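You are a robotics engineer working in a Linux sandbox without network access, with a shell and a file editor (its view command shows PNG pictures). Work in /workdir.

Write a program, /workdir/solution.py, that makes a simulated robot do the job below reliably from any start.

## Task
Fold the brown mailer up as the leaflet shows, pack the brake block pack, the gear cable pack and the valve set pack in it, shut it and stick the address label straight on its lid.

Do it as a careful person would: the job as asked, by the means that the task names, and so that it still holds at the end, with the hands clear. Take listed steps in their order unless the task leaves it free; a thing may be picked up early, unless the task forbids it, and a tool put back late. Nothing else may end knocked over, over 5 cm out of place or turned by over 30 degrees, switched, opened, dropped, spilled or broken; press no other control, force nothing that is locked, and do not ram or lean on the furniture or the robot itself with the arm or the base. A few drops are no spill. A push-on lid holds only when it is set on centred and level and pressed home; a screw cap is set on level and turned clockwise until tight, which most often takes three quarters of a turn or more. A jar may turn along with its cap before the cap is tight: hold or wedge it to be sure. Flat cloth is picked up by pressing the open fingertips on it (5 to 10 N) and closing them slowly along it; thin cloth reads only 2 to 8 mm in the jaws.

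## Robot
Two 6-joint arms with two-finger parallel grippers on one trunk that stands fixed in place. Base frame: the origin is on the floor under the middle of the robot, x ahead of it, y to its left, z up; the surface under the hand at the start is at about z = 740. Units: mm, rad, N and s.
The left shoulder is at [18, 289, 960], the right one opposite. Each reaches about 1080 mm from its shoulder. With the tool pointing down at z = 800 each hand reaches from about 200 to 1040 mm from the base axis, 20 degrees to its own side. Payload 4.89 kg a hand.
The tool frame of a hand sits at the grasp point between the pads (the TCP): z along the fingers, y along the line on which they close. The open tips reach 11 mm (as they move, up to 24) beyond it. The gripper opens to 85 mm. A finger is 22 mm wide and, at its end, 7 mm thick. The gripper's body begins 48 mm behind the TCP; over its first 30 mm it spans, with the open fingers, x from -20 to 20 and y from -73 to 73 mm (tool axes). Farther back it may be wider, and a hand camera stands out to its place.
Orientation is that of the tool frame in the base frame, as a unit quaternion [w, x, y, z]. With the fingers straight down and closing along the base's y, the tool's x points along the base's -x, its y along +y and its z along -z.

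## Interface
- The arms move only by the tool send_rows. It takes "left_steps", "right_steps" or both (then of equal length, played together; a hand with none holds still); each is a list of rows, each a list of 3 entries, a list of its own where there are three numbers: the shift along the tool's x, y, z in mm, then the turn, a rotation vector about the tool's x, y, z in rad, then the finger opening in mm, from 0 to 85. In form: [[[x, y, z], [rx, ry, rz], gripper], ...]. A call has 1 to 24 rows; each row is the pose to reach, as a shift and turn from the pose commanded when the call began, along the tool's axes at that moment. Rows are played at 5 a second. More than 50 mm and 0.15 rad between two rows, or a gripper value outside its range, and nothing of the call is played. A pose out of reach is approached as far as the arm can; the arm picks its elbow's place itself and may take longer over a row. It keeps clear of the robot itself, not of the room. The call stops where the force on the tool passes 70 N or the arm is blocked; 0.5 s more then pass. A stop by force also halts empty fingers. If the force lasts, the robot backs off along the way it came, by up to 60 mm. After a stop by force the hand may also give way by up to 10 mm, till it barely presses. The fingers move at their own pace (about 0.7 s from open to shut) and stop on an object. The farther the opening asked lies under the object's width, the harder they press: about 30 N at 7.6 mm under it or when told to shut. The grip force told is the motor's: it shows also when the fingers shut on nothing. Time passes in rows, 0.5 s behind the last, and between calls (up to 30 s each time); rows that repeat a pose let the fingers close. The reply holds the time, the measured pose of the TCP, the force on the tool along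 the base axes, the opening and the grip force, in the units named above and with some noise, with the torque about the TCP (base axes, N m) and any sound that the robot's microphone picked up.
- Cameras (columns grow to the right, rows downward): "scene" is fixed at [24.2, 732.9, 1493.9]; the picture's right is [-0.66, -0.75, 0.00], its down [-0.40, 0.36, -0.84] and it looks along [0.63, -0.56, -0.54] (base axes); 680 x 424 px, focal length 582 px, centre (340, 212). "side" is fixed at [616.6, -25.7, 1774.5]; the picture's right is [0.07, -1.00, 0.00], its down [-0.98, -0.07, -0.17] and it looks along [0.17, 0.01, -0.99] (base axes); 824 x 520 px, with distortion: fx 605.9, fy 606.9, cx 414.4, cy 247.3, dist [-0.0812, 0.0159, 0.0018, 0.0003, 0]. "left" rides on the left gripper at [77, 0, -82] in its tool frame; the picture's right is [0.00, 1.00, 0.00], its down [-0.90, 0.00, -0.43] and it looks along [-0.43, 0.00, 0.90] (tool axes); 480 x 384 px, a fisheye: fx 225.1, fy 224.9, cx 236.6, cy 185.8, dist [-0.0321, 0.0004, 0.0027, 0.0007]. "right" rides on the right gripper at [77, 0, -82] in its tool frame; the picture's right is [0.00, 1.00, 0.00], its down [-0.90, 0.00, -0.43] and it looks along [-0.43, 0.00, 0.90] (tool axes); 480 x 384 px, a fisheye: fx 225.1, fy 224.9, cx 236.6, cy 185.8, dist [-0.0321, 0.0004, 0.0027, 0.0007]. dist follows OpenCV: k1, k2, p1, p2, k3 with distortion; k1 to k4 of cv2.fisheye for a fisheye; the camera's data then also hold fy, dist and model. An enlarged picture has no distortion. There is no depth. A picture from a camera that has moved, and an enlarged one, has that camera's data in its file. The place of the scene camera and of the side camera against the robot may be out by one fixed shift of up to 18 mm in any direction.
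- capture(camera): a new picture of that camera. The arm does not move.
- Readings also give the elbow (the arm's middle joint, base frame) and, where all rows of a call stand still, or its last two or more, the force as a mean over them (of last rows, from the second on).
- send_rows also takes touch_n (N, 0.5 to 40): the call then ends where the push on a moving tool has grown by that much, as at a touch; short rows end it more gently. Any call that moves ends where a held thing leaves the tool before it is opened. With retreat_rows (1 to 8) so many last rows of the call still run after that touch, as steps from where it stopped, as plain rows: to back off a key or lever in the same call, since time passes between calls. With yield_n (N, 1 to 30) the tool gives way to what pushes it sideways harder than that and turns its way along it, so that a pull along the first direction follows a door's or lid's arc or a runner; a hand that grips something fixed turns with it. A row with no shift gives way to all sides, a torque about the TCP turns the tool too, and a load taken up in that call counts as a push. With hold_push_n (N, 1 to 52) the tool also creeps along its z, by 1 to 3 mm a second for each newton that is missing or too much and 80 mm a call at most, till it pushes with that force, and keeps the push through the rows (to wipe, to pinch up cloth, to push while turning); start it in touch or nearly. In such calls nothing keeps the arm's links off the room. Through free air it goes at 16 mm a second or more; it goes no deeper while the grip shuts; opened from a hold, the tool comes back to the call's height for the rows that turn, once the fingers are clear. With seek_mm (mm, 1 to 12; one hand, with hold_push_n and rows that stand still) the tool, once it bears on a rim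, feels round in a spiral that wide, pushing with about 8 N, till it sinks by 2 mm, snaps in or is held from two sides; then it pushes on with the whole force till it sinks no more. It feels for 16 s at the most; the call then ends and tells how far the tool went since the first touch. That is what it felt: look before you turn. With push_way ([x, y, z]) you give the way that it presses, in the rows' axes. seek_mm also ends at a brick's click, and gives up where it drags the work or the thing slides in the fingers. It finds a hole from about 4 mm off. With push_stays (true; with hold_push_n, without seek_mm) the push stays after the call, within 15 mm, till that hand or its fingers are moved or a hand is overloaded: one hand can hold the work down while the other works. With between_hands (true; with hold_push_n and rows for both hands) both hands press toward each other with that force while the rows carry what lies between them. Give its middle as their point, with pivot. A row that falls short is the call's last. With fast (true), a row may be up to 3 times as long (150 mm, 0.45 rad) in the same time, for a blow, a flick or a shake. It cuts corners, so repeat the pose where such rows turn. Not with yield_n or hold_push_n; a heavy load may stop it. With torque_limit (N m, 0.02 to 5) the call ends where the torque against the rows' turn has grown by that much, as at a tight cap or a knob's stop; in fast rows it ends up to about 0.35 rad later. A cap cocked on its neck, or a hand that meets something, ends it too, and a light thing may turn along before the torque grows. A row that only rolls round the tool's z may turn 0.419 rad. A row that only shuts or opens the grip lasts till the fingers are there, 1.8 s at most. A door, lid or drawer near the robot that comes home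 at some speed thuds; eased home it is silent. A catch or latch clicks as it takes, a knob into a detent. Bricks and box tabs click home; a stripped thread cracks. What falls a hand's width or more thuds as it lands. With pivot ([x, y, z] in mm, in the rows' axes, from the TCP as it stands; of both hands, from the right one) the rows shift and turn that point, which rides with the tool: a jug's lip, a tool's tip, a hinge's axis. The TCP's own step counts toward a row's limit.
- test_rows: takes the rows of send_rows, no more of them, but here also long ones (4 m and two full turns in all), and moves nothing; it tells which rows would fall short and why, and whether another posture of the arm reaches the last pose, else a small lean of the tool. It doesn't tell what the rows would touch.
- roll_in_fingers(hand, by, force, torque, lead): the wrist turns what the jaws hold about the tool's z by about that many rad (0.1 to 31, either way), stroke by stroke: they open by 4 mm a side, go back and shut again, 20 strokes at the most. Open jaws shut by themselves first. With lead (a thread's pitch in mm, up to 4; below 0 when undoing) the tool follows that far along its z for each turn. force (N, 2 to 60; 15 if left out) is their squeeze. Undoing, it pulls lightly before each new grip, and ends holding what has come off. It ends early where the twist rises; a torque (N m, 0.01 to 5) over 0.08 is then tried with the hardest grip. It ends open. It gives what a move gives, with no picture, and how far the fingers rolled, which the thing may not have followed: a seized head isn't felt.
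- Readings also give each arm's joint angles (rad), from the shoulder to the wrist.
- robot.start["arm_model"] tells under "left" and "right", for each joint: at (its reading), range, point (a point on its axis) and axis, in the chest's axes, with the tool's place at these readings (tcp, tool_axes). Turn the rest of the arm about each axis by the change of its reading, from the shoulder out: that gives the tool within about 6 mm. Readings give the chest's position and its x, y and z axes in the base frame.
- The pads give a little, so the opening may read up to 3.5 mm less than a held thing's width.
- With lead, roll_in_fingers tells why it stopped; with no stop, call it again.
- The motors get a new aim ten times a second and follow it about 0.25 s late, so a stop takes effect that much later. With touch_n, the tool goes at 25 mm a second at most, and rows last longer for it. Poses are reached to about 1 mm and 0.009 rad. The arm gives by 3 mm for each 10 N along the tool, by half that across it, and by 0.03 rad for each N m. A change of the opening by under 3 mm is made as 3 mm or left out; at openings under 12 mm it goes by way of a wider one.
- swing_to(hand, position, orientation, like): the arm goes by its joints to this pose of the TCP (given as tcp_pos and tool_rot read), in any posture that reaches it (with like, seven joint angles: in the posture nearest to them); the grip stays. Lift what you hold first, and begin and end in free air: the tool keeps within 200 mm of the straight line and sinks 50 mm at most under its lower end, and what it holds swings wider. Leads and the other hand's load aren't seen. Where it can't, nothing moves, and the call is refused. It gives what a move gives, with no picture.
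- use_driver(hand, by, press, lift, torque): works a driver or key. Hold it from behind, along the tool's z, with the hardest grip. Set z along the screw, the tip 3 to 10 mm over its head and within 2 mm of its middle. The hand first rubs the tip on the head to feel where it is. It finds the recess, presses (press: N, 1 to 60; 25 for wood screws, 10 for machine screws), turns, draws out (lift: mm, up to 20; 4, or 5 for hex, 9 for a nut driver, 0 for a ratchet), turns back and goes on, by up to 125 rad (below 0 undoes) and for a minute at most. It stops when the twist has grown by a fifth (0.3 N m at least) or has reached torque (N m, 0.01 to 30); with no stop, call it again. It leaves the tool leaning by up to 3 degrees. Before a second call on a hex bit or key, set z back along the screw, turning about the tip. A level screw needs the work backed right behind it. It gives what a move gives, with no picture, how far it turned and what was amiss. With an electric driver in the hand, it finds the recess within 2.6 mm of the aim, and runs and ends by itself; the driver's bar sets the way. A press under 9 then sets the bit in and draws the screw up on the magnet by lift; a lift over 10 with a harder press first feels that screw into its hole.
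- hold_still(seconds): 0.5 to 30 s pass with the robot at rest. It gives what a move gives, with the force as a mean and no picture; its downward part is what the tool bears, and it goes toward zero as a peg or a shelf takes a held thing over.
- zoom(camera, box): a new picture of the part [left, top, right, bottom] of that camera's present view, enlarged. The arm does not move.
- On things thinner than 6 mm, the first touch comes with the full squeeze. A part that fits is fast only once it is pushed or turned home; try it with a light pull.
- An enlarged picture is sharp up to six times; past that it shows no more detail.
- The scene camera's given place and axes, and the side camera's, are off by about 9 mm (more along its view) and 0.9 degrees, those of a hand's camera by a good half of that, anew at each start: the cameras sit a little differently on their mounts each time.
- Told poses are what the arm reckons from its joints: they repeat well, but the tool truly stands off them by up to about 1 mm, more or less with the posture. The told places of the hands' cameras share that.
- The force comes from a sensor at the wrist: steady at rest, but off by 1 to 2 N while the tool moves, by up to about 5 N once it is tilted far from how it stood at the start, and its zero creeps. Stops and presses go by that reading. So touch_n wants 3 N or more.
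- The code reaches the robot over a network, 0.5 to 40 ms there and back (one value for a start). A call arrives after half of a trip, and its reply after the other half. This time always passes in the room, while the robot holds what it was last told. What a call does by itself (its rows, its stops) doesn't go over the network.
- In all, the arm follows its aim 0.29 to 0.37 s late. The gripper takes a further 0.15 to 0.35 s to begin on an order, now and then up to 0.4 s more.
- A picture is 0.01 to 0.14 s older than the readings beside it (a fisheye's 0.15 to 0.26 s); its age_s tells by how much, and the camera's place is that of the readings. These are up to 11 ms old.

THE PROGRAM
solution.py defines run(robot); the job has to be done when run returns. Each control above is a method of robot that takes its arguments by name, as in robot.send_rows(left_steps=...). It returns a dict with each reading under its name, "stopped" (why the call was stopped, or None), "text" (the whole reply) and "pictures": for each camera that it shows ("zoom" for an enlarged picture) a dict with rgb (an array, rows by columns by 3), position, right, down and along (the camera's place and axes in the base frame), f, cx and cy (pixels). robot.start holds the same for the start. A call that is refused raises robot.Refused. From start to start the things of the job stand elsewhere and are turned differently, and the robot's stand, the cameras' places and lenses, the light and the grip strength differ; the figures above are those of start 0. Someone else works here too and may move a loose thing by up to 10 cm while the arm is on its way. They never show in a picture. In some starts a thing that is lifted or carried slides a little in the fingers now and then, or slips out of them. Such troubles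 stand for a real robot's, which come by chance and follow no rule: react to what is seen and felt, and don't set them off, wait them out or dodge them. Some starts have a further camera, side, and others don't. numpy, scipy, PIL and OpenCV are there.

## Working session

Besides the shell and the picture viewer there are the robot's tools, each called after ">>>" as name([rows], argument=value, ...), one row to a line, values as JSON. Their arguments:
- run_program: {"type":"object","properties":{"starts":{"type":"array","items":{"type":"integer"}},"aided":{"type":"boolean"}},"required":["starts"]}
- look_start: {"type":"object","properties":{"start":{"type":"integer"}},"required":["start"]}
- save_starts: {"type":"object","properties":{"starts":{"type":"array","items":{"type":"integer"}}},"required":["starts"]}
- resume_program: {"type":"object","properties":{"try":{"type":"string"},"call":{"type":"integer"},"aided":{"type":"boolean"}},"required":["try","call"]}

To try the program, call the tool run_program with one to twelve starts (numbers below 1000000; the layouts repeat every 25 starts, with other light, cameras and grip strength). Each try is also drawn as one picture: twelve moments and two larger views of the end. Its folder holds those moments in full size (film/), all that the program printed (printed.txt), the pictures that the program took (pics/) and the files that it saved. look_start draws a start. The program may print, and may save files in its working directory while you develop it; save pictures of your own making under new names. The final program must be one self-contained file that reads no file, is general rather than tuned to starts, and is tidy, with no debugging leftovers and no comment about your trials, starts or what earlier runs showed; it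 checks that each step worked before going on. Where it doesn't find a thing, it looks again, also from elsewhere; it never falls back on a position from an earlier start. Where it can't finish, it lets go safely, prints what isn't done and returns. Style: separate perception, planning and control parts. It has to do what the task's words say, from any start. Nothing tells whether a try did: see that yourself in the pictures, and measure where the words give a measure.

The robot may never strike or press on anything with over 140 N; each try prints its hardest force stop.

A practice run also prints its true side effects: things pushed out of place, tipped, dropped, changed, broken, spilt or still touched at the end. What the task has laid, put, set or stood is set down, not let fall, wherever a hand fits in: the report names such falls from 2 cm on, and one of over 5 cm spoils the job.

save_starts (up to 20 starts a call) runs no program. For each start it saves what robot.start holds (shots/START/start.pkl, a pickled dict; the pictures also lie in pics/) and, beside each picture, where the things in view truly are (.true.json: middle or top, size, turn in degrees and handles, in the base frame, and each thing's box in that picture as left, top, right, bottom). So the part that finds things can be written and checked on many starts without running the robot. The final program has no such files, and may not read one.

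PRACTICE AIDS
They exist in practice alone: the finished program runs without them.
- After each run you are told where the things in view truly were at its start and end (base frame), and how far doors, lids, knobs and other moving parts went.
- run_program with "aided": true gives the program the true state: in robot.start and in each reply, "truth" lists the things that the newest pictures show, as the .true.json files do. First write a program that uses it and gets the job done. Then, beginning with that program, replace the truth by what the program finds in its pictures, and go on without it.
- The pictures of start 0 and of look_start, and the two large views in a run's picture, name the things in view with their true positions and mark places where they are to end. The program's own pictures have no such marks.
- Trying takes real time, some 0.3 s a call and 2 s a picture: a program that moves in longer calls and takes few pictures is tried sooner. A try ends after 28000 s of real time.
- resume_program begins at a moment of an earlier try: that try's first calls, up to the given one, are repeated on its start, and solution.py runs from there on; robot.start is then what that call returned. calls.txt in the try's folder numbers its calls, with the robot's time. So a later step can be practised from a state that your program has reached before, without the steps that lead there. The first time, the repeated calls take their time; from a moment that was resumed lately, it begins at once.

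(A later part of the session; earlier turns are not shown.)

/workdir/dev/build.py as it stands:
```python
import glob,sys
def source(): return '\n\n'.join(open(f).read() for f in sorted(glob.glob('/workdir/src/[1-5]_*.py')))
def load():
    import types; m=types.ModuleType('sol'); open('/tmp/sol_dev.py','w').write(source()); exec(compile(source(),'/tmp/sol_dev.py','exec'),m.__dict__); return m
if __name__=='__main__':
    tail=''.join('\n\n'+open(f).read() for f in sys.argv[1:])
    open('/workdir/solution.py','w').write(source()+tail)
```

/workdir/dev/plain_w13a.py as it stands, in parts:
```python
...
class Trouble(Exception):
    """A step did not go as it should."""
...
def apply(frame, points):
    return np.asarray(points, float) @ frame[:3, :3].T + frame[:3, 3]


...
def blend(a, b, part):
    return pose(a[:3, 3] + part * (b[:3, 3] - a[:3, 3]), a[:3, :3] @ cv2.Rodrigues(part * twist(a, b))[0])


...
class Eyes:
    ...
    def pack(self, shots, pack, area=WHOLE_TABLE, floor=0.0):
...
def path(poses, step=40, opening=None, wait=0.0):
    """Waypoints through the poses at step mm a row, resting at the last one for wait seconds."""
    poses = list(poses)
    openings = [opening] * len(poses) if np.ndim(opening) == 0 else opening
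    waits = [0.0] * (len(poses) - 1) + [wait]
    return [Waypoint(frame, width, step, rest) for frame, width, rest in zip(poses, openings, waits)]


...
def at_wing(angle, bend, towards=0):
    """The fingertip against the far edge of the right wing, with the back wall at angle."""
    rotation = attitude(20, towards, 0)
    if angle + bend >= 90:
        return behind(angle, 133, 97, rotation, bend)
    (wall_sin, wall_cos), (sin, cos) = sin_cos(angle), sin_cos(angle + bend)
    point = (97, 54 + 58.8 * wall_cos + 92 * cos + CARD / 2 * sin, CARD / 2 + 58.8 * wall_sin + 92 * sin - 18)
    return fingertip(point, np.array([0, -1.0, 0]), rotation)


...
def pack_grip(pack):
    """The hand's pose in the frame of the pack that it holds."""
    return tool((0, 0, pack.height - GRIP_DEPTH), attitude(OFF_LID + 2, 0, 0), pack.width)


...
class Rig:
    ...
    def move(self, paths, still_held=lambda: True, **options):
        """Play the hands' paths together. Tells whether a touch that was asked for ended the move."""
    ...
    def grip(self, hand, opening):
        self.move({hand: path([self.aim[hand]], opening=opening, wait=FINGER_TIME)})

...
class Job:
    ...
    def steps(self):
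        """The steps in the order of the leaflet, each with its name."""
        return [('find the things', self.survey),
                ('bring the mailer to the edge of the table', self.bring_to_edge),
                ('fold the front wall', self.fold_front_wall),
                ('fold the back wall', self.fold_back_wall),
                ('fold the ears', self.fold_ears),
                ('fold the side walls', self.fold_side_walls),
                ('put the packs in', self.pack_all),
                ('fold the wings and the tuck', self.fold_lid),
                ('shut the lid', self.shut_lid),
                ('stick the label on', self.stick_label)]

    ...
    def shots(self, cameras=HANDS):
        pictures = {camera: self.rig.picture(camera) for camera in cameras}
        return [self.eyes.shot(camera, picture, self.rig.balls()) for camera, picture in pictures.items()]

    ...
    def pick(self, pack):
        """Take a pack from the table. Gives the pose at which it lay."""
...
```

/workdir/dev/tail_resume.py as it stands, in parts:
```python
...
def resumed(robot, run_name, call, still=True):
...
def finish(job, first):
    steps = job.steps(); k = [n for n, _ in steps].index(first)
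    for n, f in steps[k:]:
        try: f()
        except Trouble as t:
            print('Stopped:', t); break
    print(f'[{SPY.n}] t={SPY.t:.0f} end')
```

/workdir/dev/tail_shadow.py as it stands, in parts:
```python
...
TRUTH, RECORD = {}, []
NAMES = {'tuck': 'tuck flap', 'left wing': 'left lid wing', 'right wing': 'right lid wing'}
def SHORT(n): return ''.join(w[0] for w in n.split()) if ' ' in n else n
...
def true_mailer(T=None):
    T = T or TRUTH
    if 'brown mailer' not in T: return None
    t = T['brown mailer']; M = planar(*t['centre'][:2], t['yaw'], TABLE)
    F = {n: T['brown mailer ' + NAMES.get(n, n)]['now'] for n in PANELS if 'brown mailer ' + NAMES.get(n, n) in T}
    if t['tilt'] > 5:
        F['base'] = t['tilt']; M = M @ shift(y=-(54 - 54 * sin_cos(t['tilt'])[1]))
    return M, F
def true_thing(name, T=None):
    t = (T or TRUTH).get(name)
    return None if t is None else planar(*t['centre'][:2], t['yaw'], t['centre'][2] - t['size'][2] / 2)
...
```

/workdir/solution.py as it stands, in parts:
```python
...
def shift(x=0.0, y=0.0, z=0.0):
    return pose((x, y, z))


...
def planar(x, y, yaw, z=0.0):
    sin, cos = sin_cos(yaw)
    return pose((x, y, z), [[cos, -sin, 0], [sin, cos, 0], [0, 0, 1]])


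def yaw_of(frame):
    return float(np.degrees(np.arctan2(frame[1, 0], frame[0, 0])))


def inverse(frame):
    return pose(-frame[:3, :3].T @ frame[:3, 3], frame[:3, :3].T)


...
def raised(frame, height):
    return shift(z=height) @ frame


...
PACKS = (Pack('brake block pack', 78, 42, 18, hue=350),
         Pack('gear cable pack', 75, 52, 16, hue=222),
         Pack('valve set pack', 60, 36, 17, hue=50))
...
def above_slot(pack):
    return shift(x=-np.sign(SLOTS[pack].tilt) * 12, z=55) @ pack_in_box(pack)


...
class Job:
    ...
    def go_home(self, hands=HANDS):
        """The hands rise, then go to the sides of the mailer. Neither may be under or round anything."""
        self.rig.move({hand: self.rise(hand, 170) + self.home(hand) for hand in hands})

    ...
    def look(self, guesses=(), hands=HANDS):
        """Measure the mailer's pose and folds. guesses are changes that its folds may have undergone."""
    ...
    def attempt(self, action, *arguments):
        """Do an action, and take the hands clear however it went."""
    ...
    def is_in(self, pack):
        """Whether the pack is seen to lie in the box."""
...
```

View /workdir/pics/ends.png

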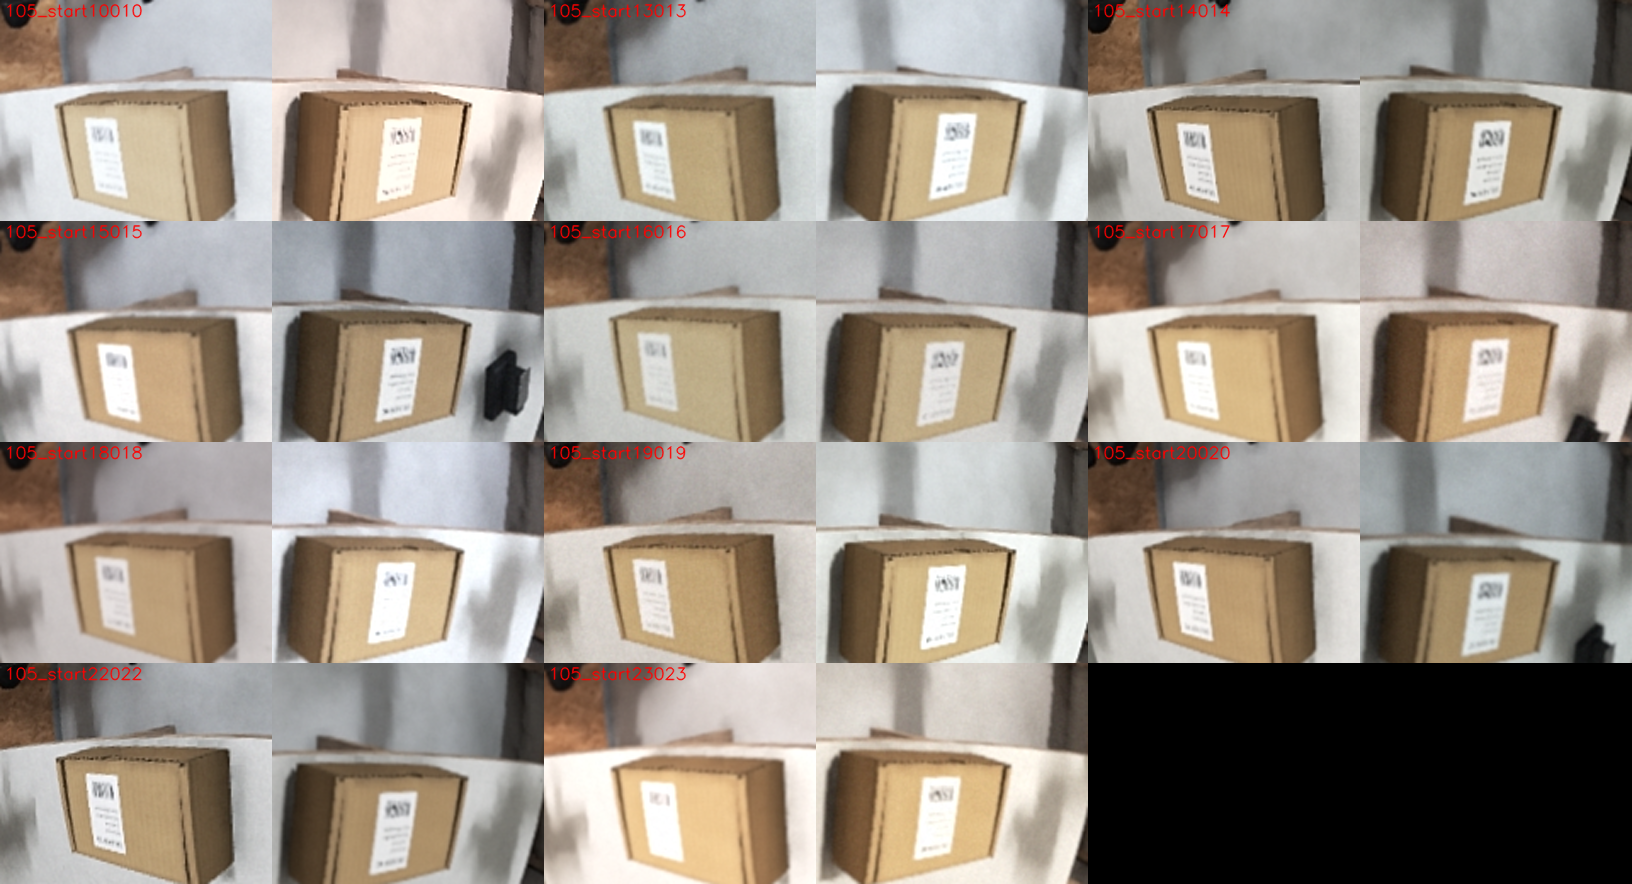

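```bash
cd /workdir; python3 - <<'E'
import glob,cv2,numpy as np
ims=[]
for d in ('104_start6131','105_start15015','105_start16016'):
    P=sorted(glob.glob(f'runs/{d}/pics/*.png')); N=[(int(f.split('/')[-1][:3]),f.split('_')[-1][0]) for f in P]
    for i in range(len(N)-4):
        if ''.join(c for _,c in N[i:i+5])=='lrrlr' and N[i+2][0]-N[i+1][0]==3 and N[i+3][0]-N[i+2][0]==3:
            col=[]
            for k in (i+1,i+2):
                im=cv2.imread(P[k])[40:300,40:440].copy(); cv2.putText(im,f'{d} {N[k][0]}',(4,16),0,0.55,(0,0,255),1,cv2.LINE_AA); col.append(im)
            ims.append(np.vstack(col))
cv2.imwrite('pics/t.png',np.hstack(ims)); print(len(ims))
E
```

```text
3
```

View /workdir/pics/t.png

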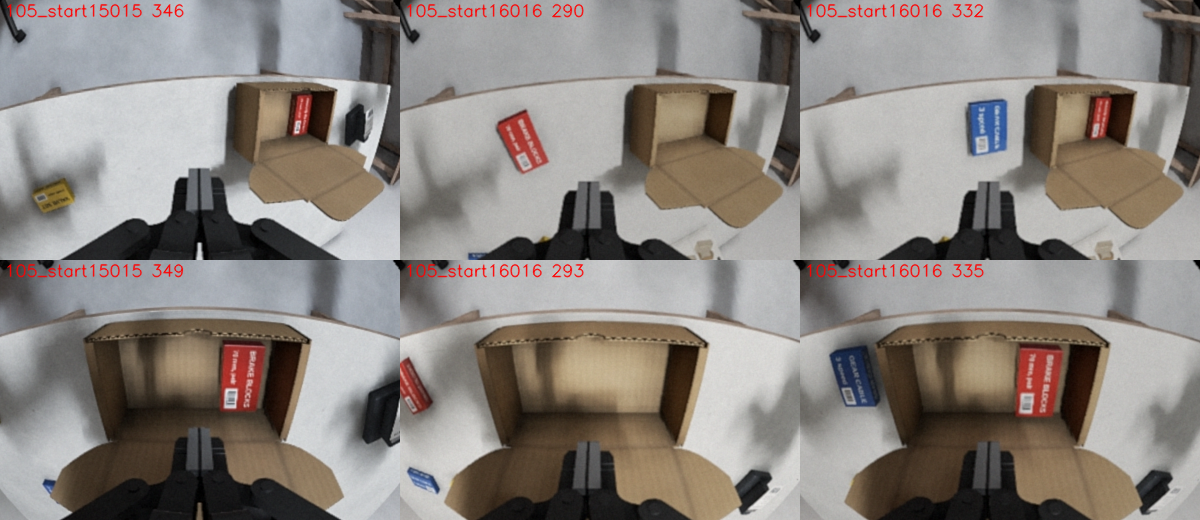

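```bash
cd /workdir; python3 - <<'E'
import glob,cv2,numpy as np
d='104_start6131'
P=[f for f in sorted(glob.glob(f'runs/{d}/pics/*.png')) if 265<int(f.split('/')[-1][:3])<355]
print([f.split('/')[-1][:5] for f in P])
ims=[]
for f in P:
    im=cv2.resize(cv2.imread(f)[40:320,40:440],None,fx=.62,fy=.62,interpolation=cv2.INTER_AREA); cv2.putText(im,f.split('/')[-1][:5],(4,16),0,0.55,(0,0,255),1,cv2.LINE_AA); ims.append(im)
while len(ims)%6: ims.append(0*ims[0])
cv2.imwrite('pics/t.png',np.vstack([np.hstack(ims[i:i+6]) for i in range(0,len(ims),6)]))
E
```

```text
['266_r', '274_l', '275_r', '279_r', '282_l', '283_r', '286_r', '292_l', '300_l', '301_r', '304_r', '308_r', '314_l', '322_l', '323_r', '326_r', '330_r', '336_l', '344_l', '345_r', '348_r', '353_r']
```

View /workdir/pics/t.png

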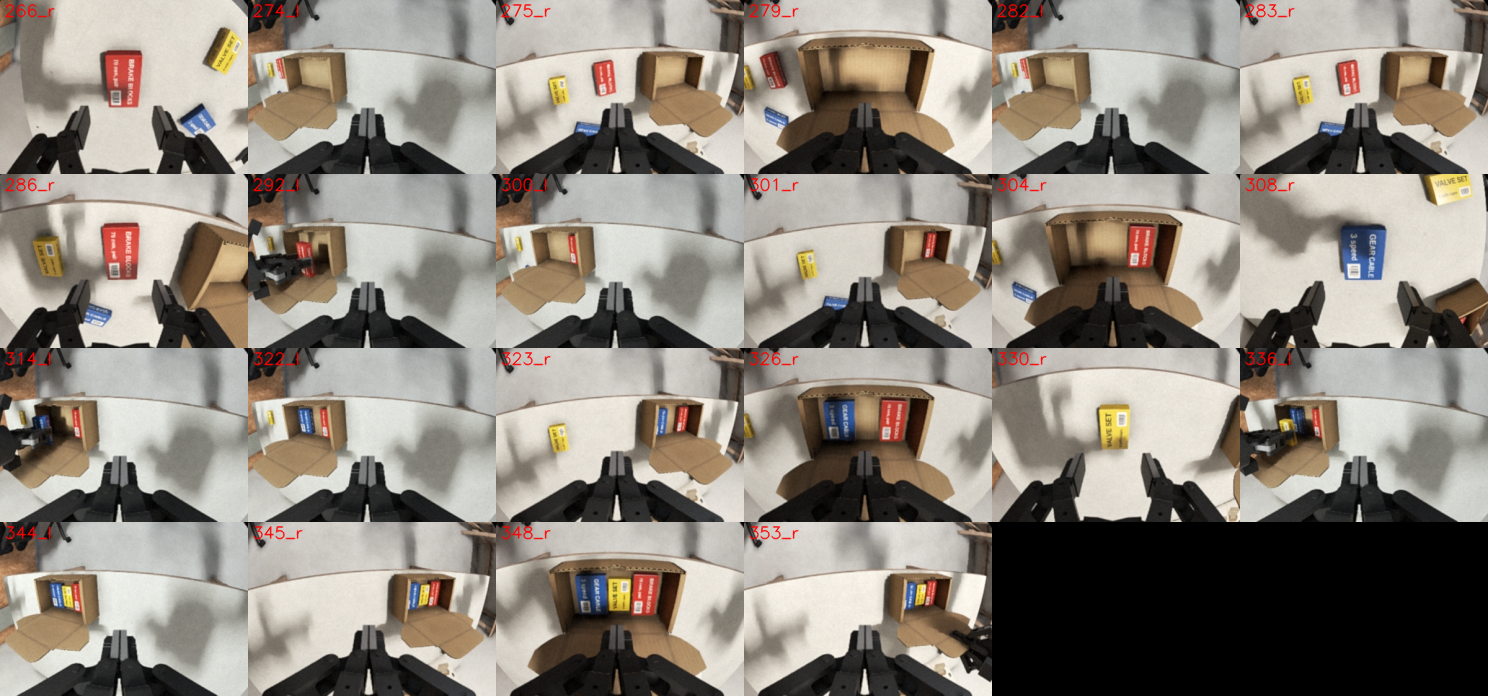

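```bash
cd /workdir; grep -n -A32 "^def pack_in_box\|^SLOTS" src/3_planning.py | head -90; grep -l "held thing left\|slipped" runs/*/printed.txt | wc -l; grep -H -o -E "stopped in row [0-9]+ \([a-z]+ hand\): the held|has slipped out" runs/*/printed.txt | sed 's/runs.//;s/.printed.txt//' | cut -c1-60
```

```text
335:SLOTS = dict(zip(PACKS, (Slot(-49, -12), Slot(44, 12), Slot(-5, 0))))
336-SLOT_Y = 6
337-
338-
339-def pack_grip(pack):
340-    """The hand's pose in the frame of the pack that it holds."""
341-    return tool((0, 0, pack.height - GRIP_DEPTH), attitude(OFF_LID + 2, 0, 0), pack.width)
342-
343-
344:def pack_in_box(pack):
345-    """The pose at which a pack is let go in the mailer."""
346-    x, tilt = SLOTS[pack]
347-    sin = sin_cos(tilt)[0]
348-    height = CARD + 1 + abs(sin) * pack.width / 2 if tilt else CARD + 21 - (pack.height - GRIP_DEPTH)
349-    return shift(x, SLOT_Y, height) @ turn((0, 1, 0), -tilt) @ planar(0, 0, -90)
350-
351-
352-def above_slot(pack):
353-    return shift(x=-np.sign(SLOTS[pack].tilt) * 12, z=55) @ pack_in_box(pack)
354-
355-
356-def grips(frame):
357-    """A pack's pose as seen from either end, the one with the hand's camera towards the robot first."""
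358-    return sorted((frame, frame @ planar(0, 0, 180)), key=lambda end: end[0, 0] + 0.3 * end[1, 0])
359-
360-
361-def shoving_poses(pack, frame):
362-    """Ways to set the shut fingertips on the middle of a pack."""
363-    top = apply(frame, (0, 0, pack.height))
364-    return [fingertip(top, DOWN, attitude(lean, towards, camera))
365-            for lean, towards, camera in ((10, 180, 180), (25, 180, 180), (25, -135, -135), (35, 180, -120),
366-                                          (35, -90, -90), (35, -135, -60))]
367-
368-
369-def plan_carry(pack, start):
370-    """The pack's way, in the mailer's frame: low over the table, round the lid and up over the side wall."""
371-    lifted = raised(start, CARRY_HEIGHT)
372-    aside = shift(x=max(0, 260 - start[0, 3])) @ lifted
373-    return [lifted, aside, pose((260, 0, CARRY_HEIGHT), start[:3, :3]), planar(175, 0, -90, CARRY_HEIGHT),
374-            planar(165, 0, -90, 78), raised(above_slot(pack), 15)]
375-
376-
16
024_start0:stopped in row 1 (right hand): the held
029_start0:stopped in row 3 (left hand): the held
032_start0:stopped in row 8 (right hand): the held
035_start0:stopped in row 14 (right hand): the held
042_start0:stopped in row 3 (right hand): the held
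046_start0:stopped in row 7 (right hand): the held
048_start0:stopped in row 3 (left hand): the held
049_start0:stopped in row 3 (left hand): the held
052_start0:stopped in row 3 (left hand): the held
052_start0:stopped in row 3 (left hand): the held
052_start0:stopped in row 17 (right hand): the held
052_start0:stopped in row 4 (right hand): the held
052_start0:stopped in row 15 (right hand): the held
052_start0:stopped in row 9 (right hand): the held
053_start0:stopped in row 5 (right hand): the held
093_start109:stopped in row 10 (right hand): the held
093_start109:stopped in row 13 (right hand): the held
098_start111:stopped in row 22 (right hand): the held
098_start119:stopped in row 8 (right hand): the held
104_start6131:stopped in row 14 (right hand): the held
105_start15015:stopped in row 5 (right hand): the held
105_start16016:stopped in row 12 (right hand): the held
105_start16016:stopped in row 24 (right hand): the held
```

```bash
cd /workdir; cat dev/tail_resume.py; sed -n 325,335p src/3_planning.py; cat runs/105_start16016/calls.txt | sed -n 278,300p | tr '\n' ';'
```

```text
# ---- dev only: rebuild the job's state at a moment of an earlier try
import glob, json
TRACE = []
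def trace(job):
    rig = job.rig; M, F = true_mailer()
    tips = ' '.join(f"{h[0]}{np.round(apply(inverse(M) @ rig.measured(h), (0, 0, tip_length(rig.width(h))))).astype(int).tolist()}F{np.round(M[:3, :3].T @ rig.reading[h + '_contact_force']).astype(int).tolist()}w{rig.width(h):.0f}".replace(' ', '') for h in TRACE_HANDS)
    print(f'   {SPY.n}', tips, TRUTH['brown mailer']['centre'][:2], TRUTH['brown mailer']['yaw'], ' '.join(f'{SHORT(n)}={F.get(n, 0):.0f}' for n in TRACE))
TRACE_HANDS = ['right']
def resumed(robot, run_name, call, still=True):
    global SPY
    d = glob.glob(f'/workdir/runs/{run_name}*')[0]; start = int(d.split('start')[-1])
    R = [r for r in pickle.load(open(d + '/record.pkl', 'rb')) if r['n'] <= call]
    TRUTH.update(R[-1]['truth']); RECORD.extend(R)
    SPY = Spy(robot); SPY.n = call
    first = pickle.load(open(f'/workdir/shots/{start % 25}/start.pkl', 'rb'))
    SPY.start = {**first, **(SPY.hold_still(seconds=0.5) if still else robot.start)}
    job = Job(SPY); job.eyes.mounts = R[-1]['mounts']
    for h in HANDS:
        if job.rig.opening[h] < 2: job.rig.opening[h] = 0
    job.mailer, job.folds = true_mailer()
    job.packs = {p: true_thing(p.name) for p in PACKS}; job.label = true_thing('address label')
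    e = min((590, 640, 690), key=lambda v: abs(v - json.load(open('/workdir/dev/layouts.json'))[str(start % 25)]['edge'][1]))
    job.room = Room(planar(e, 0, -90, TABLE)); job.rig.table_front = e; job.eyes.wood = table_face(job.room.edge)
    job.station = job.room.station(job.room.along(job.mailer))
    send = job.rig.send
    def traced(*a):
        try: return send(*a)
        finally:
            if TRACE: trace(job)
    job.rig.send = traced
    return job
def finish(job, first):
    steps = job.steps(); k = [n for n, _ in steps].index(first)
    for n, f in steps[k:]:
        try: f()
        except Trouble as t:
            print('Stopped:', t); break
    print(f'[{SPY.n}] t={SPY.t:.0f} end')
            + path([on_top(51)], 3, wait=0.8) + path([on_top(110)]))


# ---- The packs

GRIP_DEPTH = 8.5
CARRY_HEIGHT = 30
Slot = namedtuple('Slot', 'x tilt')
# The outer packs go in tilted, so that the hand leans clear of the side walls. The fingers
# find no room beside the middle one, which is let go just above its neighbours.
SLOTS = dict(zip(PACKS, (Slot(-49, -12), Slot(44, 12), Slot(-5, 0))))
278 624.7 s send_rows;279 626.5 s send_rows;280 628.8 s send_rows;281 634.3 s send_rows;282 636.0 s send_rows;283 637.9 s send_rows;284 638.9 s hold_still;285 639.0 s capture;286 639.0 s capture;287 642.3 s send_rows;288 643.3 s hold_still;289 643.4 s capture;290 646.0 s send_rows;291 647.1 s hold_still;292 647.1 s capture;293 647.1 s capture;294 650.3 s send_rows;295 651.3 s hold_still;296 651.4 s capture;297 652.7 s send_rows;298 654.5 s send_rows;299 655.7 s send_rows;300 656.8 s send_rows;
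```

```bash
cd /workdir; cat runs/098_start111/printed.txt | cut -c1-170 | head -30; python3 - <<'E'
import pickle
for run in ('098_start111',):
    R=pickle.load(open(f'runs/{run}/record.pkl','rb'))
    print([(r['n'],r['method'],*[a[:4] for a in r['args'] if isinstance(a,str)]) for r in R if 225<r['n']<330])
E
```

```text
[0] find the;   [31] BAD label_on_stand NONE  
  [34] BAD label_on_stand  (-0.9 23.8 0.2) 
[43] bring the; [72] fold front; [100] fold back; [130] fold the; [162] fold side; [233] put packs; Starting a step over: stopped in row 22 (right hand): the held thing l
  [279] BAD pack NONE  gear 
  [283] BAD pack NONE  gear 
[341] fold the; [381] shut the; [396] stick label; The mailer is folded, packed, shut and labelled.
[420] t=927 end
[(233, 'mailer'), (242, 'mailer'), (245, 'pack', 'brak'), (252, 'mailer'), (260, 'mailer'), (263, 'pack', 'brak'), (267, 'pack', 'gear'), (276, 'mailer'), (279, 'pack', 'gear'), (283, 'pack', 'gear'), (288, 'pack', 'gear'), (291, 'pack', 'gear'), (299, 'pack', 'gear'), (302, 'pack', 'gear'), (308, 'mailer'), (316, 'mailer'), (319, 'pack', 'gear'), (323, 'pack', 'valv'), (329, 'mailer')]
```

```bash
cd /workdir; cat > /tmp/t.py <<'E'
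def plan_carry(pack, start):
    top = raised(above_slot(pack), 15)
    way = [raised(start, 78), planar(165, 0, -90, 78), top]
    return way + [shift(x=-28) @ top, top] * 8

def run(robot):
    job = resumed(robot, '098_start111', 263)
    job.station = job.mailer
    job.go_home()
    del job.packs[PACKS[0]]
    job.attempt(job.put_in, PACKS[1])
    job.look()
    print(job.is_in(PACKS[1]))
    M, _ = true_mailer()
    for p in PACKS:
        f = inverse(M) @ true_thing(p.name); print(p.name, np.round(f[:3, 3]), round(yaw_of(f)))
E
python3 dev/build.py dev/tail_shadow.py dev/tail_resume.py /tmp/t.py; tail -3 solution.py
```

```text
    M, _ = true_mailer()
    for p in PACKS:
        f = inverse(M) @ true_thing(p.name); print(p.name, np.round(f[:3, 3]), round(yaw_of(f)))
```

>>> resume_program(try="098_start111", call=263, aided=true)

```text
start 111: the program ran to its end; ended at 644 s after 24 calls; force stops 0; side effects: none; picture: runs/106_start111/film.png
truly, at the start (base frame, mm): brown mailer middle [704.0, -12.0, 741.0], turned -100.0 degrees; brake block pack middle [746.0, -355.0, 749.0], turned -107.0 degrees; brown mailer inside top [708.0, -13.0, 743.0], turned -100.0 degrees; gear cable pack middle [893.0, -333.0, 748.0], turned -37.0 degrees; valve set pack middle [802.0, -233.0, 748.0], turned 27.0 degrees; address label middle [769.0, 255.0, 800.0], turned -95.0 degrees; brown mailer left front ear middle [643.0, 114.0, 741.0], turned to -0.0 degrees (shut 90.0, open 0.0); brown mailer front wall middle [622.0, 3.0, 741.0], turned to 0.0 degrees (shut 90.0, open 0.0); brown mailer right inner wall middle [671.0, -197.0, 741.0], turned to 0.0 degrees (shut 90.0, open 0.0); brown mailer left outer wall middle [726.0, 109.0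, 741.0], turned to -0.0 degrees (shut 90.0, open 0.0); brown mailer right wall top middle [677.0, -165.0, 741.0], turned to 0.0 degrees (shut 90.0, open 0.0); brown mailer left wall top middle [731.0, 142.0, 741.0], turned to 0.0 degrees (shut 90.0, open 0.0); brown mailer left inner wall middle [737.0, 173.0, 741.0], turned to 0.0 degrees (shut 90.0, open 0.0); brown mailer right outer wall middle [683.0, -133.0, 741.0], turned to -0.0 degrees (shut 90.0, open 0.0); brown mailer right front ear middle [603.0, -109.0, 741.0], turned to -0.0 degrees (shut 90.0, open 0.0); brown mailer right back ear middle [765.0, -138.0, 741.0], turned to 0.0 degrees (shut 90.0, open 0.0)
truly, at the end (base frame, mm): brown mailer middle [654.0, 1.0, 741.0], turned -90.0 degrees; brake block pack middle [660.0, 49.0, 752.0], turned -180.0 degrees; brown mailer inside top [658.0, 1.0, 743.0], turned -90.0 degrees; gear cable pack middle [659.0, -44.0, 751.0], turned 0.0 degrees; valve set pack middle [839.0, -290.0, 748.0], turned 28.0 degrees; address label middle [769.0, 255.0, 800.0], turned -95.0 degrees; brown mailer left lid wing middle [709.0, 104.0, 853.0], turned to 0.1 degrees (shut 90.0, open 0.0); brown mailer right lid wing middle [709.0, -103.0, 853.0], turned to 0.1 degrees (shut 90.0, open 0.0); brown mailer left wall top middle [653.0, 91.0, 800.0], turned to 93.0 degrees (shut 90.0, open 0.0); brown mailer right wall top middle [654.0, -90.0, 800.0], turned to 94.6 degrees (shut 90.0, open 0.0); brown mailer left outer wall middle [653.0, 94.0, 771.0], turned to 89.5 degrees (shut 90.0, open 0.0); brown mailer left front ear middle [623.0, 91.0, 770.0], turned to 89.5 degrees (shut 90.0, open 0.0); brown mailer right outer wall middle [654.0, -93.0, 771.0], turned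 to 89.5 degrees (shut 90.0, open 0.0); brown mailer right front ear middle [623.0, -90.0, 770.0], turned to 89.5 degrees (shut 90.0, open 0.0); brown mailer left inner wall middle [653.0, 87.0, 771.0], turned to 86.3 degrees (shut 90.0, open 0.0); brown mailer right inner wall middle [654.0, -86.0, 771.0], turned to 84.7 degrees (shut 90.0, open 0.0)
truly, parts that move: brown mailer left front ear turns from 90 (shut) to 0 (open) degrees: -0 at the start, -76.9 to 155.4 on the way, 89.5 at the end; brown mailer front wall turns from 90 (shut) to 0 (open) degrees: 0 at the start, 0 to 160.7 on the way, 90 at the end; brown mailer right inner wall turns from 90 (shut) to 0 (open) degrees: 0 at the start, 0 to 99.6 on the way, 84.7 at the end; brown mailer left outer wall turns from 90 (shut) to 0 (open) degrees: -0 at the start, -0 to 90.4 on the way, 89.5 at the end; brown mailer right wall top turns from 90 (shut) to 0 (open) degrees: 0 at the start, -0.1 to 98.9 on the way, 94.6 at the end; brown mailer left wall top turns from 90 (shut) to 0 (open) degrees: 0 at the start, -0.8 to 99.6 on the way, 93 at the end; brown mailer left inner wall turns from 90 (shut) to 0 (open) degrees: 0 at the start, 0 to 103.4 on the way, 86.3 at the end; brown mailer right outer wall turns from 90 (shut) to 0 (open) degrees: -0 at the start, -0 to 90.4 on the way, 89.5 at the end
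True
brake block pack [-48.   6.   3.] -90
gear cable pack [45.  5.  3.] 90
valve set pack [291. 185.  -0.] 118
```

```bash
cd /workdir; cat > dev/tail_drop.py <<'E'
# ---- dev only: let a pack go over the box once, then go on as usual
def report():
    M, F = true_mailer()
    for p in PACKS:
        t = TRUTH[p.name]; c = apply(inverse(M), t['centre']); print('   ', p.name, np.round(c), round(t['yaw'] - yaw_of(M)))

def drop_test(robot, run_name, call, drops, first=0):
    global PACKS
    job = resumed(robot, run_name, call); job.station = job.mailer; job.go_home()
    put_in = job.put_in
    def dropping(pack):
        if pack.name[0] not in drops:
            return put_in(pack)
        x = drops.pop(pack.name[0])
        way = plan_carry(pack, inverse(job.mailer) @ job.pick(pack))
        way[-1] = blend(way[-2], way[-1], (165 - x) / (165 - way[-1][0, 3]))
        job.rig.move({'right': path([job.mailer @ f @ pack_grip(pack) for f in way], 30)})
        job.rig.grip('right', pack.width + 8); job.rig.grip('right', pack.width - 8)
        job.shots(['left']); print('dropped', pack.name, 'at', x); report()
        raise Trouble('test drop')
    job.put_in = dropping
    everything = PACKS
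    for p in PACKS[:first]: del job.packs[p]
    job.room.packing_stations = lambda *a: [job.station]
    class Some(tuple):
        def __iter__(self):
            import sys
            return iter(everything[first:] if sys._getframe(1).f_code.co_name == 'pack_all' else everything)
    PACKS = Some(everything)
    job.steps = (lambda steps: lambda: [(n, f) for n, f in steps if 'label' not in n])(job.steps())
    finish(job, 'put the packs in'); report()
    print({SHORT(k): round(v) for k, v in true_mailer()[1].items() if k in ('lid', 'tuck', 'left wing', 'right wing')})
E
echo "def run(robot): drop_test(robot, '098_start111', 242, {'b': 40})" > /tmp/t.py; python3 dev/build.py dev/tail_shadow.py dev/tail_resume.py dev/tail_drop.py /tmp/t.py
```

```text
(no output)
```

>>> resume_program(try="098_start111", call=242, aided=true)

```text
start 111: the program ran to its end; ended at 825 s after 119 calls; force stops 0; side effects: order blocks was dropped, not set down; brake block pack was let fall 7 cm into its place; picture: runs/107_start111/film.png
truly, at the start (base frame, mm): brown mailer middle [704.0, -12.0, 741.0], turned -100.0 degrees; brake block pack middle [746.0, -355.0, 749.0], turned -107.0 degrees; brown mailer inside top [708.0, -13.0, 743.0], turned -100.0 degrees; gear cable pack middle [893.0, -333.0, 748.0], turned -37.0 degrees; valve set pack middle [802.0, -233.0, 748.0], turned 27.0 degrees; address label middle [769.0, 255.0, 800.0], turned -95.0 degrees; brown mailer left front ear middle [643.0, 114.0, 741.0], turned to -0.0 degrees (shut 90.0, open 0.0); brown mailer front wall middle [622.0, 3.0, 741.0], turned to 0.0 degrees (shut 90.0, open 0.0); brown mailer right inner wall middle [671.0, -197.0, 741.0], turned to 0.0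 degrees (shut 90.0, open 0.0); brown mailer left outer wall middle [726.0, 109.0, 741.0], turned to -0.0 degrees (shut 90.0, open 0.0); brown mailer right wall top middle [677.0, -165.0, 741.0], turned to 0.0 degrees (shut 90.0, open 0.0); brown mailer left wall top middle [731.0, 142.0, 741.0], turned to 0.0 degrees (shut 90.0, open 0.0); brown mailer left inner wall middle [737.0, 173.0, 741.0], turned to 0.0 degrees (shut 90.0, open 0.0); brown mailer right outer wall middle [683.0, -133.0, 741.0], turned to -0.0 degrees (shut 90.0, open 0.0); brown mailer right front ear middle [603.0, -109.0, 741.0], turned to -0.0 degrees (shut 90.0, open 0.0); brown mailer right back ear middle [765.0, -138.0, 741.0], turned to 0.0 degrees (shut 90.0, open 0.0)
truly, at the end (base frame, mm): brown mailer middle [653.0, 1.0, 741.0], turned -91.0 degrees; brake block pack middle [660.0, -38.0, 752.0], turned 179.0 degrees; brown mailer inside top [657.0, 1.0, 743.0], turned -91.0 degrees; gear cable pack middle [658.0, -41.0, 769.0], turned 0.0 degrees; valve set pack middle [660.0, 5.0, 751.0], turned -1.0 degrees; address label middle [769.0, 255.0, 800.0], turned -95.0 degrees; brown mailer right wall top middle [652.0, -89.0, 800.0], turned to 94.4 degrees (shut 90.0, open 0.0); brown mailer left wall top middle [654.0, 91.0, 800.0], turned to 93.0 degrees (shut 90.0, open 0.0); brown mailer right outer wall middle [652.0, -93.0, 771.0], turned to 89.6 degrees (shut 90.0, open 0.0); brown mailer right front ear middle [621.0, -89.0, 770.0], turned to 89.5 degrees (shut 90.0, open 0.0); brown mailer left outer wall middle [654.0, 94.0, 771.0], turned to 89.5 degrees (shut 90.0, open 0.0); brown mailer left front ear middle [623.0, 91.0, 770.0], turned to 89.5 degrees (shut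 90.0, open 0.0); brown mailer right lid wing middle [653.0, -81.0, 777.0], turned to 89.3 degrees (shut 90.0, open 0.0); brown mailer right inner wall middle [652.0, -86.0, 771.0], turned to 84.9 degrees (shut 90.0, open 0.0); brown mailer left lid wing middle [654.0, 82.0, 777.0], turned to 92.8 degrees (shut 90.0, open 0.0); brown mailer left inner wall middle [654.0, 87.0, 771.0], turned to 86.3 degrees (shut 90.0, open 0.0)
truly, parts that move: brown mailer left front ear turns from 90 (shut) to 0 (open) degrees: -0 at the start, -76.9 to 155.4 on the way, 89.5 at the end; brown mailer front wall turns from 90 (shut) to 0 (open) degrees: 0 at the start, 0 to 160.7 on the way, 89.2 at the end; brown mailer right inner wall turns from 90 (shut) to 0 (open) degrees: 0 at the start, 0 to 99.6 on the way, 84.9 at the end; brown mailer left outer wall turns from 90 (shut) to 0 (open) degrees: -0 at the start, -0 to 90.4 on the way, 89.5 at the end; brown mailer right wall top turns from 90 (shut) to 0 (open) degrees: 0 at the start, -0.1 to 98.9 on the way, 94.4 at the end; brown mailer left wall top turns from 90 (shut) to 0 (open) degrees: 0 at the start, -0.8 to 99.6 on the way, 93 at the end; brown mailer left inner wall turns from 90 (shut) to 0 (open) degrees: 0 at the start, 0 to 103.4 on the way, 86.3 at the end; brown mailer right outer wall turns from 90 (shut) to 0 (open) degrees: -0 at the start, -0 to 90.4 on the way, 89.6 at the end
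[244] put packs; dropped brake block pack at 40
    brake block pack [41.  5. 12.] 267
    gear cable pack [334. 239.   8.] 53
    valve set pack [291. 185.   8.] 118
Starting a step over: test drop
  [284] BAD pack  (7.4 -3.8 0.2) gear 
[306] fold the; [346] shut the; [361] t=825 end
    brake block pack [39.  8. 12.] 270
    gear cable pack [42.  6. 29.] 91
    valve set pack [-4.  7. 11.] 90
{'lid': 91, 'tuck': 88, 'rw': 89, 'lw': 93}
```

```bash
cd /workdir; echo "def run(robot): drop_test(robot, '098_start111', 263, {'g': 80, 'v': 44}, 1)" > /tmp/t.py; python3 dev/build.py dev/tail_shadow.py dev/tail_resume.py dev/tail_drop.py /tmp/t.py
```

```text
(no output)
```

>>> resume_program(try="098_start111", call=263, aided=true)

```text
start 111: the program ran to its end; ended at 823 s after 97 calls; force stops 0; side effects: order cable was dropped, not set down; order valves was dropped, not set down; gear cable pack was let fall 7 cm into its place; valve set pack was let fall 6 cm into its place; picture: runs/108_start111/film.png
truly, at the start (base frame, mm): brown mailer middle [704.0, -12.0, 741.0], turned -100.0 degrees; brake block pack middle [746.0, -355.0, 749.0], turned -107.0 degrees; brown mailer inside top [708.0, -13.0, 743.0], turned -100.0 degrees; gear cable pack middle [893.0, -333.0, 748.0], turned -37.0 degrees; valve set pack middle [802.0, -233.0, 748.0], turned 27.0 degrees; address label middle [769.0, 255.0, 800.0], turned -95.0 degrees; brown mailer left front ear middle [643.0, 114.0, 741.0], turned to -0.0 degrees (shut 90.0, open 0.0); brown mailer front wall middle [622.0, 3.0, 741.0], turned to 0.0 degrees (shut 90.0, open 0.0); brown mailer right inner wall middle [671.0, -197.0, 741.0], turned to 0.0 degrees (shut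 90.0, open 0.0); brown mailer left outer wall middle [726.0, 109.0, 741.0], turned to -0.0 degrees (shut 90.0, open 0.0); brown mailer right wall top middle [677.0, -165.0, 741.0], turned to 0.0 degrees (shut 90.0, open 0.0); brown mailer left wall top middle [731.0, 142.0, 741.0], turned to 0.0 degrees (shut 90.0, open 0.0); brown mailer left inner wall middle [737.0, 173.0, 741.0], turned to 0.0 degrees (shut 90.0, open 0.0); brown mailer right outer wall middle [683.0, -133.0, 741.0], turned to -0.0 degrees (shut 90.0, open 0.0); brown mailer right front ear middle [603.0, -109.0, 741.0], turned to -0.0 degrees (shut 90.0, open 0.0); brown mailer right back ear middle [765.0, -138.0, 741.0], turned to 0.0 degrees (shut 90.0, open 0.0)
truly, at the end (base frame, mm): brown mailer middle [653.0, 1.0, 741.0], turned -91.0 degrees; brake block pack middle [660.0, 49.0, 752.0], turned 179.0 degrees; gear cable pack middle [658.0, -37.0, 751.0], turned -3.0 degrees; valve set pack middle [657.0, -45.0, 767.0], turned -1.0 degrees; address label middle [769.0, 255.0, 800.0], turned -95.0 degrees; brown mailer right wall top middle [652.0, -89.0, 800.0], turned to 94.4 degrees (shut 90.0, open 0.0); brown mailer left wall top middle [654.0, 91.0, 800.0], turned to 93.0 degrees (shut 90.0, open 0.0); brown mailer right outer wall middle [652.0, -93.0, 771.0], turned to 89.6 degrees (shut 90.0, open 0.0); brown mailer left outer wall middle [655.0, 94.0, 771.0], turned to 89.5 degrees (shut 90.0, open 0.0); brown mailer right lid wing middle [653.0, -81.0, 777.0], turned to 91.4 degrees (shut 90.0, open 0.0); brown mailer right inner wall middle [652.0, -86.0, 771.0], turned to 84.9 degrees (shut 90.0, open 0.0); brown mailer left lid wing middle [655.0, 82.0, 777.0], turned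 to 91.2 degrees (shut 90.0, open 0.0); brown mailer left inner wall middle [654.0, 87.0, 771.0], turned to 86.3 degrees (shut 90.0, open 0.0); label stand middle [801.0, 252.0, 770.0], turned -95.0 degrees; brown mailer lid middle [654.0, 1.0, 798.0], turned to 91.2 degrees (shut 90.0, open 0.0); brown mailer front wall middle [599.0, 1.0, 771.0], turned to 89.1 degrees (shut 90.0, open 0.0)
truly, parts that move: brown mailer left front ear turns from 90 (shut) to 0 (open) degrees: -0 at the start, -0 to -0 on the way, -0 at the end; brown mailer front wall turns from 90 (shut) to 0 (open) degrees: 0 at the start, 0 to 90 on the way, 89.1 at the end; brown mailer right inner wall turns from 90 (shut) to 0 (open) degrees: 0 at the start, 0 to 84.9 on the way, 84.9 at the end; brown mailer left outer wall turns from 90 (shut) to 0 (open) degrees: -0 at the start, -0 to 90.4 on the way, 89.5 at the end; brown mailer right wall top turns from 90 (shut) to 0 (open) degrees: 0 at the start, 0 to 94.6 on the way, 94.4 at the end; brown mailer left wall top turns from 90 (shut) to 0 (open) degrees: 0 at the start, 0 to 93 on the way, 93 at the end; brown mailer left inner wall turns from 90 (shut) to 0 (open) degrees: 0 at the start, 0 to 86.4 on the way, 86.3 at the end; brown mailer right outer wall turns from 90 (shut) to 0 (open) degrees: -0 at the start, -0 to 89.6 on the way, 89.6 at the end
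[265] put packs; dropped gear cable pack at 80
    brake block pack [-48.   6.  12.] 270
    gear cable pack [37.  5. 11.] 88
    valve set pack [291. 185.   8.] 118
Starting a step over: test drop
dropped valve set pack at 44
    brake block pack [-48.   6.  12.] 270
    gear cable pack [37.  5. 11.] 88
    valve set pack [46.  4. 27.] 90
Starting a step over: test drop
  [304] BAD pack  (13.4 -5.0 1.1) valv 
[305] fold the; [345] shut the; [360] t=823 end
    brake block pack [-48.   6.  12.] 270
    gear cable pack [38.  6. 11.] 88
    valve set pack [46.  5. 27.] 90
{'lid': 91, 'tuck': 88, 'rw': 91, 'lw': 91}
```

```bash
cd /workdir; python3 dev/build.py; cmp solution.py runs/105_start23023/solution.py && cmp solution.py runs/103_start146/solution.py && echo identical
```

```text
identical
```

>>> run_program(starts=[424246,777774])

```text
start 424246: the program ran to its end; ended at 938 s after 410 calls; force stops 0; side effects: none; picture: runs/109_start424246/film.png
truly, at the start (base frame, mm): brown mailer middle [846.0, -23.0, 741.0], turned 52.0 degrees; brake block pack middle [832.0, -356.0, 749.0], turned -159.0 degrees; brown mailer inside top [842.0, -21.0, 743.0], turned 52.0 degrees; gear cable pack middle [1007.0, -366.0, 748.0], turned -83.0 degrees; valve set pack middle [941.0, -217.0, 748.0], turned 74.0 degrees; address label middle [772.0, 363.0, 800.0], turned -124.0 degrees; brown mailer left inner wall middle [730.0, -171.0, 741.0], turned to 0.0 degrees (shut 90.0, open 0.0); brown mailer left wall top middle [750.0, -146.0, 741.0], turned to 0.0 degrees (shut 90.0, open 0.0); brown mailer tuck flap middle [654.0, 127.0, 741.0], turned to -0.0 degrees (shut 90.0, open 0.0); brown mailer left outer wall middle [770.0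, -120.0, 741.0], turned to -0.0 degrees (shut 90.0, open 0.0); brown mailer left front ear middle [840.0, -163.0, 741.0], turned to -0.0 degrees (shut 90.0, open 0.0); brown mailer lid middle [715.0, 79.0, 741.0], turned to -0.0 degrees (shut 90.0, open 0.0); brown mailer left lid wing middle [651.0, -3.0, 741.0], turned to 0.0 degrees (shut 90.0, open 0.0); brown mailer left back ear middle [711.0, -62.0, 741.0], turned to 0.0 degrees (shut 90.0, open 0.0); brown mailer right lid wing middle [779.0, 161.0, 741.0], turned to 0.0 degrees (shut 90.0, open 0.0); brown mailer back wall middle [780.0, 28.0, 741.0], turned to -0.0 degrees (shut 90.0, open 0.0)
truly, at the end (base frame, mm): brown mailer middle [741.0, 22.0, 741.0], turned -90.0 degrees; brake block pack middle [745.0, 68.0, 752.0], turned -179.0 degrees; brown mailer inside top [745.0, 22.0, 743.0], turned -90.0 degrees; gear cable pack middle [749.0, -24.0, 751.0], turned 1.0 degrees; valve set pack middle [746.0, 24.0, 751.0], turned 2.0 degrees; address label middle [737.0, 4.0, 800.0], turned -89.0 degrees; brown mailer left wall top middle [740.0, 112.0, 800.0], turned to 93.3 degrees (shut 90.0, open 0.0); brown mailer right wall top middle [741.0, -69.0, 800.0], turned to 94.5 degrees (shut 90.0, open 0.0); label stand middle [799.0, 345.0, 770.0], turned -124.0 degrees; brown mailer left outer wall middle [740.0, 115.0, 771.0], turned to 89.5 degrees (shut 90.0, open 0.0); brown mailer right outer wall middle [741.0, -72.0, 771.0], turned to 89.6 degrees (shut 90.0, open 0.0); brown mailer right front ear middle [710.0, -69.0, 770.0], turned to 89.5 degrees (shut 90.0, open 0.0); brown mailer left front ear middle [709.0, 112.0, 770.0], turned to 89.5 degrees (shut 90.0, open 0.0); brown mailer right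 lid wing middle [742.0, -61.0, 777.0], turned to 89.0 degrees (shut 90.0, open 0.0); brown mailer left lid wing middle [741.0, 103.0, 777.0], turned to 90.8 degrees (shut 90.0, open 0.0); brown mailer left inner wall middle [740.0, 108.0, 771.0], turned to 86.0 degrees (shut 90.0, open 0.0)
truly, parts that move: brown mailer left inner wall turns from 90 (shut) to 0 (open) degrees: 0 at the start, 0 to 102.3 on the way, 86 at the end; brown mailer left wall top turns from 90 (shut) to 0 (open) degrees: 0 at the start, -0.7 to 99.6 on the way, 93.3 at the end; brown mailer tuck flap turns from 90 (shut) to 0 (open) degrees: -0 at the start, -0.6 to 117.9 on the way, 88.1 at the end; brown mailer left outer wall turns from 90 (shut) to 0 (open) degrees: -0 at the start, -0.3 to 90.4 on the way, 89.5 at the end; brown mailer left front ear turns from 90 (shut) to 0 (open) degrees: -0 at the start, -75.7 to 156.7 on the way, 89.5 at the end; brown mailer lid turns from 90 (shut) to 0 (open) degrees: -0 at the start, -2.4 to 91.5 on the way, 91.5 at the end; brown mailer left lid wing turns from 90 (shut) to 0 (open) degrees: 0 at the start, 0 to 159.9 on the way, 90.8 at the end; brown mailer left back ear turns from 90 (shut) to 0 (open) degrees: 0 at the start, -20.5 to 148.2 on the way, 89.5 at the end
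The mailer is folded, packed, shut and labelled.

start 777774: the program ran to its end; ended at 929 s after 403 calls; force stops 0; side effects: none; picture: runs/109_start777774/film.png
truly, at the start (base frame, mm): brown mailer middle [867.0, 99.0, 741.0], turned 60.0 degrees; brake block pack middle [691.0, -293.0, 749.0], turned -72.0 degrees; brown mailer inside top [863.0, 101.0, 743.0], turned 60.0 degrees; gear cable pack middle [873.0, -259.0, 748.0], turned 9.0 degrees; valve set pack middle [790.0, -182.0, 748.0], turned -12.0 degrees; address label middle [942.0, 380.0, 800.0], turned -99.0 degrees; brown mailer tuck flap middle [655.0, 220.0, 741.0], turned to -0.0 degrees (shut 90.0, open 0.0); brown mailer lid middle [723.0, 181.0, 741.0], turned to -0.0 degrees (shut 90.0, open 0.0); brown mailer right lid wing middle [774.0, 271.0, 741.0], turned to 0.0 degrees (shut 90.0, open 0.0); brown mailer back wall middle [794.0, 141.0, 741.0], turned to -0.0 degrees (shut 90.0, open 0.0); brown mailer left lid wing middle [671.0, 91.0, 741.0], turned to 0.0 degrees (shut 90.0, open 0.0); brown mailer right back ear middle [851.0, 239.0, 741.0], turned to 0.0 degrees (shut 90.0, open 0.0); brown mailer left back ear middle [739.0, 41.0, 741.0], turned to 0.0 degrees (shut 90.0, open 0.0); brown mailer left inner wall middle [774.0, -64.0, 741.0], turned to 0.0 degrees (shut 90.0, open 0.0); brown mailer right outer wall middle [928.0, 207.0, 741.0], turned to -0.0 degrees (shut 90.0, open 0.0); brown mailer right wall top middle [944.0, 235.0, 741.0], turned to 0.0 degrees (shut 90.0, open 0.0)
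truly, at the end (base frame, mm): brown mailer middle [703.0, 61.0, 741.0], turned -91.0 degrees; brake block pack middle [711.0, 108.0, 752.0], turned -1.0 degrees; brown mailer inside top [707.0, 61.0, 743.0], turned -91.0 degrees; gear cable pack middle [710.0, 17.0, 751.0], turned -1.0 degrees; valve set pack middle [710.0, 65.0, 751.0], turned -1.0 degrees; address label middle [702.0, 44.0, 800.0], turned -91.0 degrees; brown mailer right wall top middle [702.0, -30.0, 800.0], turned to 92.4 degrees (shut 90.0, open 0.0); brown mailer left wall top middle [704.0, 151.0, 800.0], turned to 93.1 degrees (shut 90.0, open 0.0); brown mailer right outer wall middle [702.0, -33.0, 771.0], turned to 89.5 degrees (shut 90.0, open 0.0); brown mailer right front ear middle [672.0, -29.0, 770.0], turned to 89.5 degrees (shut 90.0, open 0.0); brown mailer left outer wall middle [704.0, 154.0, 771.0], turned to 89.5 degrees (shut 90.0, open 0.0); brown mailer left front ear middle [674.0, 151.0, 770.0], turned to 89.5 degrees (shut 90.0, open 0.0); brown mailer right lid wing middle [703.0, -21.0, 777.0], turned to 90.1 degrees (shut 90.0, open 0.0); brown mailer right inner wall middle [702.0, -26.0, 771.0], turned to 86.9 degrees (shut 90.0, open 0.0); brown mailer left lid wing middle [705.0, 142.0, 777.0], turned to 91.2 degrees (shut 90.0, open 0.0); brown mailer left inner wall middle [704.0, 147.0, 771.0], turned to 86.2 degrees (shut 90.0, open 0.0)
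truly, parts that move: brown mailer tuck flap turns from 90 (shut) to 0 (open) degrees: -0 at the start, -0.4 to 116.9 on the way, 88.1 at the end; brown mailer lid turns from 90 (shut) to 0 (open) degrees: -0 at the start, -2.4 to 91.5 on the way, 91.5 at the end; brown mailer right lid wing turns from 90 (shut) to 0 (open) degrees: 0 at the start, 0 to 156.8 on the way, 90.1 at the end; brown mailer back wall turns from 90 (shut) to 0 (open) degrees: -0 at the start, -0.2 to 146.9 on the way, 91 at the end; brown mailer left lid wing turns from 90 (shut) to 0 (open) degrees: 0 at the start, 0 to 160.5 on the way, 91.2 at the end; brown mailer right back ear turns from 90 (shut) to 0 (open) degrees: 0 at the start, -20.5 to 150.7 on the way, 89.5 at the end; brown mailer left back ear turns from 90 (shut) to 0 (open) degrees: 0 at the start, -20.5 to 148.1 on the way, 89.5 at the end; brown mailer left inner wall turns from 90 (shut) to 0 (open) degrees: 0 at the start, 0 to 100 on the way, 86.2 at the end
The mailer is folded, packed, shut and labelled.
```

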